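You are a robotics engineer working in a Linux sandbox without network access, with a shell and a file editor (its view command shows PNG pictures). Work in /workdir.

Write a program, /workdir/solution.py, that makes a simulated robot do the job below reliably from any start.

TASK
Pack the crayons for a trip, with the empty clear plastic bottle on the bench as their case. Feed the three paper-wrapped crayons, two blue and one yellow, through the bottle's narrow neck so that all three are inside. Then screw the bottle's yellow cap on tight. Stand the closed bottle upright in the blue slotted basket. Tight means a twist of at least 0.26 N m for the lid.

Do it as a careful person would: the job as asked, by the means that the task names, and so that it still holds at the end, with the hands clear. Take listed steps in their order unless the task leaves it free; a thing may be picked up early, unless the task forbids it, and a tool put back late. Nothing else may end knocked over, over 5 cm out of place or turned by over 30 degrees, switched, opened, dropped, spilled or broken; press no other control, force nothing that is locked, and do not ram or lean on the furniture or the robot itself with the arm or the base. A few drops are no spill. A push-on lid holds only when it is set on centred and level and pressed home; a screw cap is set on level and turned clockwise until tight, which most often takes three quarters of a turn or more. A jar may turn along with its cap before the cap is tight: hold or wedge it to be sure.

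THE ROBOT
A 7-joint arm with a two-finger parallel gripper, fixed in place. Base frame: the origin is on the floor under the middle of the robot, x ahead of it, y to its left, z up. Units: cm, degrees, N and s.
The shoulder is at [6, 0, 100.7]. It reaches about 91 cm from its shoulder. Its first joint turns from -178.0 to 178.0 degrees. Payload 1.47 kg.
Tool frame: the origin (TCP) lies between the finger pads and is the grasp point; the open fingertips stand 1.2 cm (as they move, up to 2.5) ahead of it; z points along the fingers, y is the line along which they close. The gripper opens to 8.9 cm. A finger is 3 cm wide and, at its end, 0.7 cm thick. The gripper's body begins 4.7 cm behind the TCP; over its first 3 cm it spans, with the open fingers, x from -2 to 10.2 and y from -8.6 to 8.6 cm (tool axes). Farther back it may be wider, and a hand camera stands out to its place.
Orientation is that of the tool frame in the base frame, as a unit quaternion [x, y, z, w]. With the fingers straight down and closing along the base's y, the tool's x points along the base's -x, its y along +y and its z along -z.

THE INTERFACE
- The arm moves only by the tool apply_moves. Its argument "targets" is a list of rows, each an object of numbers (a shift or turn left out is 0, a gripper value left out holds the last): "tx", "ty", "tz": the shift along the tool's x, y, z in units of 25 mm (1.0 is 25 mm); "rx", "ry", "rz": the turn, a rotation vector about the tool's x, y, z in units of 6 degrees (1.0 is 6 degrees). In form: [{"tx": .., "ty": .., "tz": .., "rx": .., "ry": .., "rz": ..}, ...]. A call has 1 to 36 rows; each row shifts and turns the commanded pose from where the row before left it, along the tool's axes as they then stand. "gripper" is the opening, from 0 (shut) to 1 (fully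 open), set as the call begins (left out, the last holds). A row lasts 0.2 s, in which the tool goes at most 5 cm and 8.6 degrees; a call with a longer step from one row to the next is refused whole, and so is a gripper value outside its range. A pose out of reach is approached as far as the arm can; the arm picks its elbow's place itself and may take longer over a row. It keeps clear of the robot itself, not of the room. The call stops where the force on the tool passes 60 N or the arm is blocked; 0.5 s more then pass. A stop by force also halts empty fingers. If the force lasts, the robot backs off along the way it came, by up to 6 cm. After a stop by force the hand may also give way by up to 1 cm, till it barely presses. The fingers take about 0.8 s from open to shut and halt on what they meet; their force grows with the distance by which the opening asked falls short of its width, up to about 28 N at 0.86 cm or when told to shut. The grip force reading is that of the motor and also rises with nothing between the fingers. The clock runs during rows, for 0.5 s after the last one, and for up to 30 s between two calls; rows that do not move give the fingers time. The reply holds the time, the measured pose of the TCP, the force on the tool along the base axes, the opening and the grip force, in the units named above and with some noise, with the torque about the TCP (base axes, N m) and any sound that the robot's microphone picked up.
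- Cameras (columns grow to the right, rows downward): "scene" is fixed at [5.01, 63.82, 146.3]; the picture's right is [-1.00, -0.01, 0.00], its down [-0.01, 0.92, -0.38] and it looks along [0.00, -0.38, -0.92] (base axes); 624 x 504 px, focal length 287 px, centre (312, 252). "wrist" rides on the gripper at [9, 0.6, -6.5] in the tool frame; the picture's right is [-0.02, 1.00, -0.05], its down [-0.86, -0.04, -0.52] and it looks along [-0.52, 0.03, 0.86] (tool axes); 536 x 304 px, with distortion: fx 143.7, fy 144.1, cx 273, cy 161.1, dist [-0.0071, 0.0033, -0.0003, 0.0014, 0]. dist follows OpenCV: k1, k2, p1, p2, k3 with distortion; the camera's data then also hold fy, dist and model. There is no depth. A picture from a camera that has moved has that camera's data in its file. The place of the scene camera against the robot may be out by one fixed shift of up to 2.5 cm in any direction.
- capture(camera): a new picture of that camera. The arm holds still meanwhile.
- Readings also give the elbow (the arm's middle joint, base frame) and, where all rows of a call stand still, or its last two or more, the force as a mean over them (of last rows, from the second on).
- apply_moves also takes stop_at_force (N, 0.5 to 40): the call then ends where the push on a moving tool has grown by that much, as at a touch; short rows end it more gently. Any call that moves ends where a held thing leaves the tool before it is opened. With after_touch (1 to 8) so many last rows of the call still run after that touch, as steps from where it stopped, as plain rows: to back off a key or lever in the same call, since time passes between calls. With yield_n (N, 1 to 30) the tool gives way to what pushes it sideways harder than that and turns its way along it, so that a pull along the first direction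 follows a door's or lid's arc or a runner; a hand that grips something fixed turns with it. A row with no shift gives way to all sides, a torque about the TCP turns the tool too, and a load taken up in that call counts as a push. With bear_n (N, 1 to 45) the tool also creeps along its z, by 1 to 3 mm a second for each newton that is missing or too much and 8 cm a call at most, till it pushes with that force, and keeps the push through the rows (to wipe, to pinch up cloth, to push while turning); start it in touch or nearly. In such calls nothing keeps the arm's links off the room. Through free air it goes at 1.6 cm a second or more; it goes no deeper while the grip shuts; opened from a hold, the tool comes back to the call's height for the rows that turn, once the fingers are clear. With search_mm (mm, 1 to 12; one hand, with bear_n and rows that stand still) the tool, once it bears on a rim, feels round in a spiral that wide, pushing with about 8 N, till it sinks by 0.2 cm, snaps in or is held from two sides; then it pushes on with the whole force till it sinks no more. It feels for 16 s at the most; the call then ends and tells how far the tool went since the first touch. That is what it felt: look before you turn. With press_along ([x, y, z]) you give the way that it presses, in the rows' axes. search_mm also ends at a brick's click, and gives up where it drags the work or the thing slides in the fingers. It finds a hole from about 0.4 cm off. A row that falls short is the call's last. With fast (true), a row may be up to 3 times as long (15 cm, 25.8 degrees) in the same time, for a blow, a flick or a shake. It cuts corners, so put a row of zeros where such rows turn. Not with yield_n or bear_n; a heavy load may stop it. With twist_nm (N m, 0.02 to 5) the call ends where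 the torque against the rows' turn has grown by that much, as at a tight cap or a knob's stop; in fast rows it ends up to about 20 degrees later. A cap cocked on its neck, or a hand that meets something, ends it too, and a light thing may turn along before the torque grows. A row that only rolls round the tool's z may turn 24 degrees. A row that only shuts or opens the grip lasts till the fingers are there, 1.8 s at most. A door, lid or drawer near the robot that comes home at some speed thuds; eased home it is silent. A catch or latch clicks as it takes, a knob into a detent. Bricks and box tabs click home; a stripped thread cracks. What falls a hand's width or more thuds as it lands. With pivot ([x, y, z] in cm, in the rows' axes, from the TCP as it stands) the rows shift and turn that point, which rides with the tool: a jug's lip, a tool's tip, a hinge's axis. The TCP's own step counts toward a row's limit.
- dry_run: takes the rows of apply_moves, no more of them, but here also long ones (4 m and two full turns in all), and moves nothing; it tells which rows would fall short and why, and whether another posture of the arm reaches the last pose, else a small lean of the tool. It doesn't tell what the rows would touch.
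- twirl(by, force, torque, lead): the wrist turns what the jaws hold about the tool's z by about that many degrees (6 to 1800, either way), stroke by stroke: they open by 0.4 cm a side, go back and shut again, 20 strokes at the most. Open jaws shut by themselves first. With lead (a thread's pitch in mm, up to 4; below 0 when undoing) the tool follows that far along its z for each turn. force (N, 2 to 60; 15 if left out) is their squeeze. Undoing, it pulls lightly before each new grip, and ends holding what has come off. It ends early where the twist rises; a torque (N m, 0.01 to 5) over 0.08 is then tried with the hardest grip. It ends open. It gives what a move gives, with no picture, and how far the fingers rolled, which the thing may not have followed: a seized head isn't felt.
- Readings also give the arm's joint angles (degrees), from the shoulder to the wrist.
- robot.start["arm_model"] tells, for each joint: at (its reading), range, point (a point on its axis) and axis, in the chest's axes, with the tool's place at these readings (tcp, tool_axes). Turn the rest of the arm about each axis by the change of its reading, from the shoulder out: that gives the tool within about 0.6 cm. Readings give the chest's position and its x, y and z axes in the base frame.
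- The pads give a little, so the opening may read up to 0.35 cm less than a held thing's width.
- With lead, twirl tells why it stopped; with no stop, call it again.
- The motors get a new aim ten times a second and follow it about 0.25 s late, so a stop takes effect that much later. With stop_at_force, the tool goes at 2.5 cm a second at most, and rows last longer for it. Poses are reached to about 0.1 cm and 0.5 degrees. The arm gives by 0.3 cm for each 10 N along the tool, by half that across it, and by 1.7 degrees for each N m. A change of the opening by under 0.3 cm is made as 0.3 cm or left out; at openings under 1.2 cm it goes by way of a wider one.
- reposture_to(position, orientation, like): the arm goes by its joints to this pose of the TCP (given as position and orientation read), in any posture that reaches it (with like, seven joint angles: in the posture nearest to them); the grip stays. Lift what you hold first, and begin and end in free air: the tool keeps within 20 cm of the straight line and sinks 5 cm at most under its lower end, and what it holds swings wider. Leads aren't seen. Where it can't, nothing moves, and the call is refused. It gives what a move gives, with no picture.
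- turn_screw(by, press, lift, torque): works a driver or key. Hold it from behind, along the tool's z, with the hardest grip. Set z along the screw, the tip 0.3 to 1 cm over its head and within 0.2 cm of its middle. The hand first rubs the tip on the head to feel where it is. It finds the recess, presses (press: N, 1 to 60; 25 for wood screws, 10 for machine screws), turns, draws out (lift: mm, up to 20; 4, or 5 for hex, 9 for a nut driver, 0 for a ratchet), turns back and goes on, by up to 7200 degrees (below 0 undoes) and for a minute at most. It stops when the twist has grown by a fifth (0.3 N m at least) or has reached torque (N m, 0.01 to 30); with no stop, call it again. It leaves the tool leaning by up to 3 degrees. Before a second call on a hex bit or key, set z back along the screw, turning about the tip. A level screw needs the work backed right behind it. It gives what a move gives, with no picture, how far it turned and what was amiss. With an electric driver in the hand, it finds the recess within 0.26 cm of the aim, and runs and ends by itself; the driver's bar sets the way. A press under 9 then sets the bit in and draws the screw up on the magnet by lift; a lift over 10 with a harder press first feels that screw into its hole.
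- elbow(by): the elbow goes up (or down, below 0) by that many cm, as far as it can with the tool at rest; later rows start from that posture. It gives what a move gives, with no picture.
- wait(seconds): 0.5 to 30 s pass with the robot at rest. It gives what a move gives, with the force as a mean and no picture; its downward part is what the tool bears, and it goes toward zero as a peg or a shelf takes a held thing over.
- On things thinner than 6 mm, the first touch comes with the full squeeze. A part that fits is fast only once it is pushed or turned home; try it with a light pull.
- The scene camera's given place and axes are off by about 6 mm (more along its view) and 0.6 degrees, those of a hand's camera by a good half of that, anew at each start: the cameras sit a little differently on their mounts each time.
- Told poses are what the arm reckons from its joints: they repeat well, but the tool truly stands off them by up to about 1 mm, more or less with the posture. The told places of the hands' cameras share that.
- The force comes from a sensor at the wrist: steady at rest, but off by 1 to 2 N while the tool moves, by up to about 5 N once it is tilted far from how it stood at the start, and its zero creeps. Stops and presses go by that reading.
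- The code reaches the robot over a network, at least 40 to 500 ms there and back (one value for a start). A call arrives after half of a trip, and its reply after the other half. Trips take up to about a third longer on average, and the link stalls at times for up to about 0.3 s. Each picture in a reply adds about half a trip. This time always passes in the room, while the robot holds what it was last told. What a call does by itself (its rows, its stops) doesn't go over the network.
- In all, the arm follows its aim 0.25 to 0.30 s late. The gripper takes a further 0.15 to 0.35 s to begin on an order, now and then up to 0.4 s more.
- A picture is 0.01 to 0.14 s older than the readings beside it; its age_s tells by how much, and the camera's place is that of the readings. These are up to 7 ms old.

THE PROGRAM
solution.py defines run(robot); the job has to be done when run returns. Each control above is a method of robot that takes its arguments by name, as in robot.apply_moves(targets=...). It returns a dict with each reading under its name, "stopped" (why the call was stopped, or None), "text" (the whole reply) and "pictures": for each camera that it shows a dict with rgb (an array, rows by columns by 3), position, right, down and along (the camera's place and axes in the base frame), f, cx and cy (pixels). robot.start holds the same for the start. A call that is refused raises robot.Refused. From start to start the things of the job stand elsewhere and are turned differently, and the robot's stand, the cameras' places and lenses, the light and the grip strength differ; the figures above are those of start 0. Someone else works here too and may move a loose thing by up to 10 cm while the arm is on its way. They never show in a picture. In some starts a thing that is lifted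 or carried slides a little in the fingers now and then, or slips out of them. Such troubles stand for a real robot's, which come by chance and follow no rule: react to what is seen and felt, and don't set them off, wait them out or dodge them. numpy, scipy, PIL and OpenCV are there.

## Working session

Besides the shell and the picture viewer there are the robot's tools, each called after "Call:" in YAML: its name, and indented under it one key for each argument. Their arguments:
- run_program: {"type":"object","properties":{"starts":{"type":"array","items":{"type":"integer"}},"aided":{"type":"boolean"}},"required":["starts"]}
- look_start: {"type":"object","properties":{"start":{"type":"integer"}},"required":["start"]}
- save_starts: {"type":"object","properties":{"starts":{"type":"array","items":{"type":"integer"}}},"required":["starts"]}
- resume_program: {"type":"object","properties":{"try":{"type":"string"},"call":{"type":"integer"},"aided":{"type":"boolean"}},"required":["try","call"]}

Start 0 reads:
time: 0.0
position: [-6.26, 48.15, 112.19]
orientation: [0.0, 1.0, 0.0, 0.0]
ft_force: [0.0, 0.0, 0.0]
moment: [0.0, 0.0, 0.0]
opening: 8.89
gripper_force: 0.2
joint angles: [102.8, 4.9, 1.5, 85.7, -0.1, 89.4, -75.6]
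elbow: [4.1, 7.5, 129.4]
chest position: [-0.01, 0.01, 100.7]
chest axes: [[1.0, 0.0, 0.0], [0.0, 1.0, 0.0], [0.0, 0.0, 1.0]]
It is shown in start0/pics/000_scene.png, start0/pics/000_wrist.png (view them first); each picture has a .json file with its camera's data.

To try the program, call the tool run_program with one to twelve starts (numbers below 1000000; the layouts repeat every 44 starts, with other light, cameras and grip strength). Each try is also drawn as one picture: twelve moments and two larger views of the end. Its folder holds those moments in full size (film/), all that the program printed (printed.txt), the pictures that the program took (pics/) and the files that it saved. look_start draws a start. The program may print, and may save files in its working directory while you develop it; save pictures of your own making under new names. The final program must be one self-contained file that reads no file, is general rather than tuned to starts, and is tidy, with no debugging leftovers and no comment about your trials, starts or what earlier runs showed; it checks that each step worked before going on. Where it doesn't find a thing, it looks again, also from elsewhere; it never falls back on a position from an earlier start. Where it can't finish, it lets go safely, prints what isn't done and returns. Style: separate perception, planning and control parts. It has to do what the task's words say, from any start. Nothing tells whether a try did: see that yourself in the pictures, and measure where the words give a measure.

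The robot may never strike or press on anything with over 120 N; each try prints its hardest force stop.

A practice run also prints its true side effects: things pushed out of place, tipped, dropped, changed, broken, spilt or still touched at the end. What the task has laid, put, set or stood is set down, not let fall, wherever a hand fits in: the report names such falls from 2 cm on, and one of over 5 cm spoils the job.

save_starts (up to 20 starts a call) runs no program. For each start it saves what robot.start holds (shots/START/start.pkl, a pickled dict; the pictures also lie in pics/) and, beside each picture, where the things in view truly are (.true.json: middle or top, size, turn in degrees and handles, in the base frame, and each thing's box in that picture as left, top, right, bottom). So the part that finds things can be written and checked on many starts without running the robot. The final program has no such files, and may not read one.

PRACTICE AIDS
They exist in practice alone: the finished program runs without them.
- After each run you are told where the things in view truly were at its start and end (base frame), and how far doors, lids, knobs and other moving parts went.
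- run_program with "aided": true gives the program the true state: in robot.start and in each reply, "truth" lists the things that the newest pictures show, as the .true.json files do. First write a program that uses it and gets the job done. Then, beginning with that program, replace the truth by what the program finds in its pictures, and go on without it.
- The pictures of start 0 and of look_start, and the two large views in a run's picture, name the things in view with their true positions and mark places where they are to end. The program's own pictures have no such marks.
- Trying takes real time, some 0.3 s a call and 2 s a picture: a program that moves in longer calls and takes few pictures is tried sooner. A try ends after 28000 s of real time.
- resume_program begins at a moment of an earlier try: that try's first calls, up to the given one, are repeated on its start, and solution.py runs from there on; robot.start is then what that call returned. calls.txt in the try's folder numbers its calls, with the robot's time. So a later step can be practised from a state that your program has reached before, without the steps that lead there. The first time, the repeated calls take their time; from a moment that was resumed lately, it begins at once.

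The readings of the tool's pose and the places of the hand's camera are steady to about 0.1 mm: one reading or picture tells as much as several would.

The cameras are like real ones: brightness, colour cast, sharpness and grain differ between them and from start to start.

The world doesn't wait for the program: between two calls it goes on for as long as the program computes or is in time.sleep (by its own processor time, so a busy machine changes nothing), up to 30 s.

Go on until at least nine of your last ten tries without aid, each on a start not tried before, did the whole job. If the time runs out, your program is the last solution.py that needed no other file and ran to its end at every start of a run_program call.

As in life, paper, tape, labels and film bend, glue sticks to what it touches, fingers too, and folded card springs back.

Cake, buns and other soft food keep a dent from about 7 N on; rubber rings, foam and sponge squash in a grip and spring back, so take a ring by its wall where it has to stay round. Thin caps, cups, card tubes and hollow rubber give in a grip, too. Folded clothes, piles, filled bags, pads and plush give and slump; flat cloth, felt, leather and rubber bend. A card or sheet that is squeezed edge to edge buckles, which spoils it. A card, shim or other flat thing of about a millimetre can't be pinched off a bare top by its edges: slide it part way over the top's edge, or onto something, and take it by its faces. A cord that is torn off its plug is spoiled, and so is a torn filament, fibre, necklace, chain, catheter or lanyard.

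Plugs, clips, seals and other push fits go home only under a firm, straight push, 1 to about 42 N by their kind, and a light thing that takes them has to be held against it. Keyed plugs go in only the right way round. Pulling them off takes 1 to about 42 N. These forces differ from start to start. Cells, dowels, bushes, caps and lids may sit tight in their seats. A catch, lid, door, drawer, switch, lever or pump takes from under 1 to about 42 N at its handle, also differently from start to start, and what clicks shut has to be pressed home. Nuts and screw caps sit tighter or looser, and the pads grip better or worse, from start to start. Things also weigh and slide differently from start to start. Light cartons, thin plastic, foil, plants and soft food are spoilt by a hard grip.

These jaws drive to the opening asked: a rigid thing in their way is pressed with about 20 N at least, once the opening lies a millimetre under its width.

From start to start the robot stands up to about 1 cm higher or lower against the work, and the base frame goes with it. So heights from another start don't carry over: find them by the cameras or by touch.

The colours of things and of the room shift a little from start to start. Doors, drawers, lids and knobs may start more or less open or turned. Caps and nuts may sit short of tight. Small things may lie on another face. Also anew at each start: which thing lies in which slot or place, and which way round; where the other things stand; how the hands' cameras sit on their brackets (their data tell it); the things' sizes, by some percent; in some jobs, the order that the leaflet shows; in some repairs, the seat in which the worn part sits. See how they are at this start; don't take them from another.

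```bash
cd /workdir; ls -laR . | head -50; cat start0/pics/*.json; nproc; free -g; python3 -c "import cv2, scipy, numpy; print(cv2.__version__, scipy.__version__, numpy.__version__)"; pip list 2>/dev/null | head -60
```

```text
.:
total 16
drwxr-xr-x  4 agent agent 4096 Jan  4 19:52 .
drwxr-xr-x 22 root  root  4096 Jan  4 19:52 ..
drwxr-xr-x  2 agent agent 4096 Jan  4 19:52 pics
drwxr-xr-x  3 agent agent 4096 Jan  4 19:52 start0

./pics:
total 8
drwxr-xr-x 2 agent agent 4096 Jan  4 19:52 .
drwxr-xr-x 4 agent agent 4096 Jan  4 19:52 ..

./start0:
total 12
drwxr-xr-x 3 agent agent 4096 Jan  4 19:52 .
drwxr-xr-x 4 agent agent 4096 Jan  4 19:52 ..
drwxr-xr-x 2 agent agent 4096 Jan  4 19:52 pics

./start0/pics:
total 596
drwxr-xr-x 2 agent agent   4096 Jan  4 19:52 .
drwxr-xr-x 3 agent agent   4096 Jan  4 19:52 ..
-rw-r--r-- 1 agent agent    194 Jan  1  1970 000_scene.json
-rw-r--r-- 1 agent agent 371205 Jan  1  1970 000_scene.png
-rw-r--r-- 1 agent agent    276 Jan  1  1970 000_wrist.json
-rw-r--r-- 1 agent agent 221072 Jan  1  1970 000_wrist.png
{"position": [5.01, 63.82, 146.3], "right": [-0.9999, -0.0106, 0.0], "down": [-0.0098, 0.9237, -0.3829], "along": [0.004, -0.3829, -0.9238], "f": 286.9, "cx": 312.0, "cy": 252.0, "age_s": 0.112}{"position": [-15.34, 48.69, 118.62], "right": [0.0241, 0.9986, 0.0469], "down": [0.8557, -0.0449, 0.5155], "along": [0.5169, 0.0277, -0.8556], "f": 143.7, "cx": 273.0, "cy": 161.1, "fy": 144.1, "dist": [-0.0071, 0.0033, -0.0003, 0.0014, 0], "model": "radial", "age_s": 0.109}2
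               total        used        free      shared  buff/cache   available
Mem:               3           0           3           0           0           3
Swap:              0           0           0
4.12.0 1.16.1 2.3.5
```

View /workdir/start0/pics/000_scene.png

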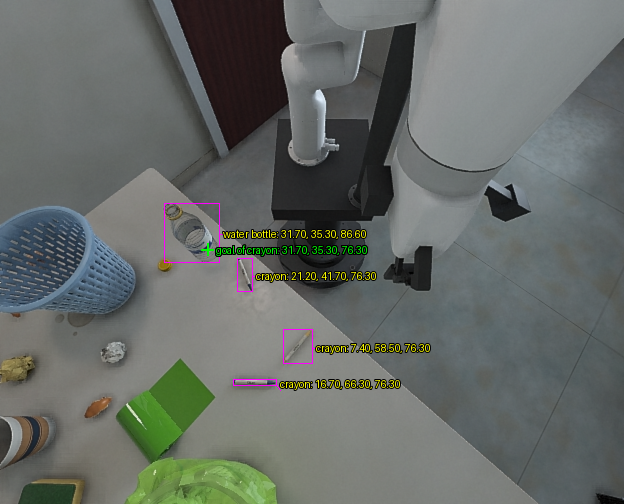

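View /workdir/start0/pics/000_wrist.png

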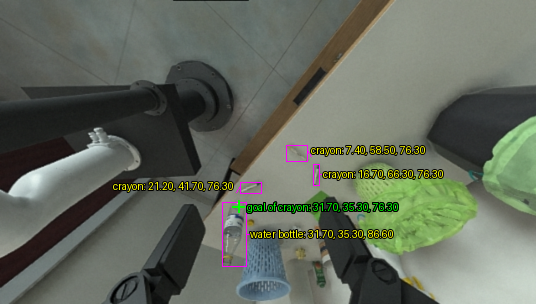

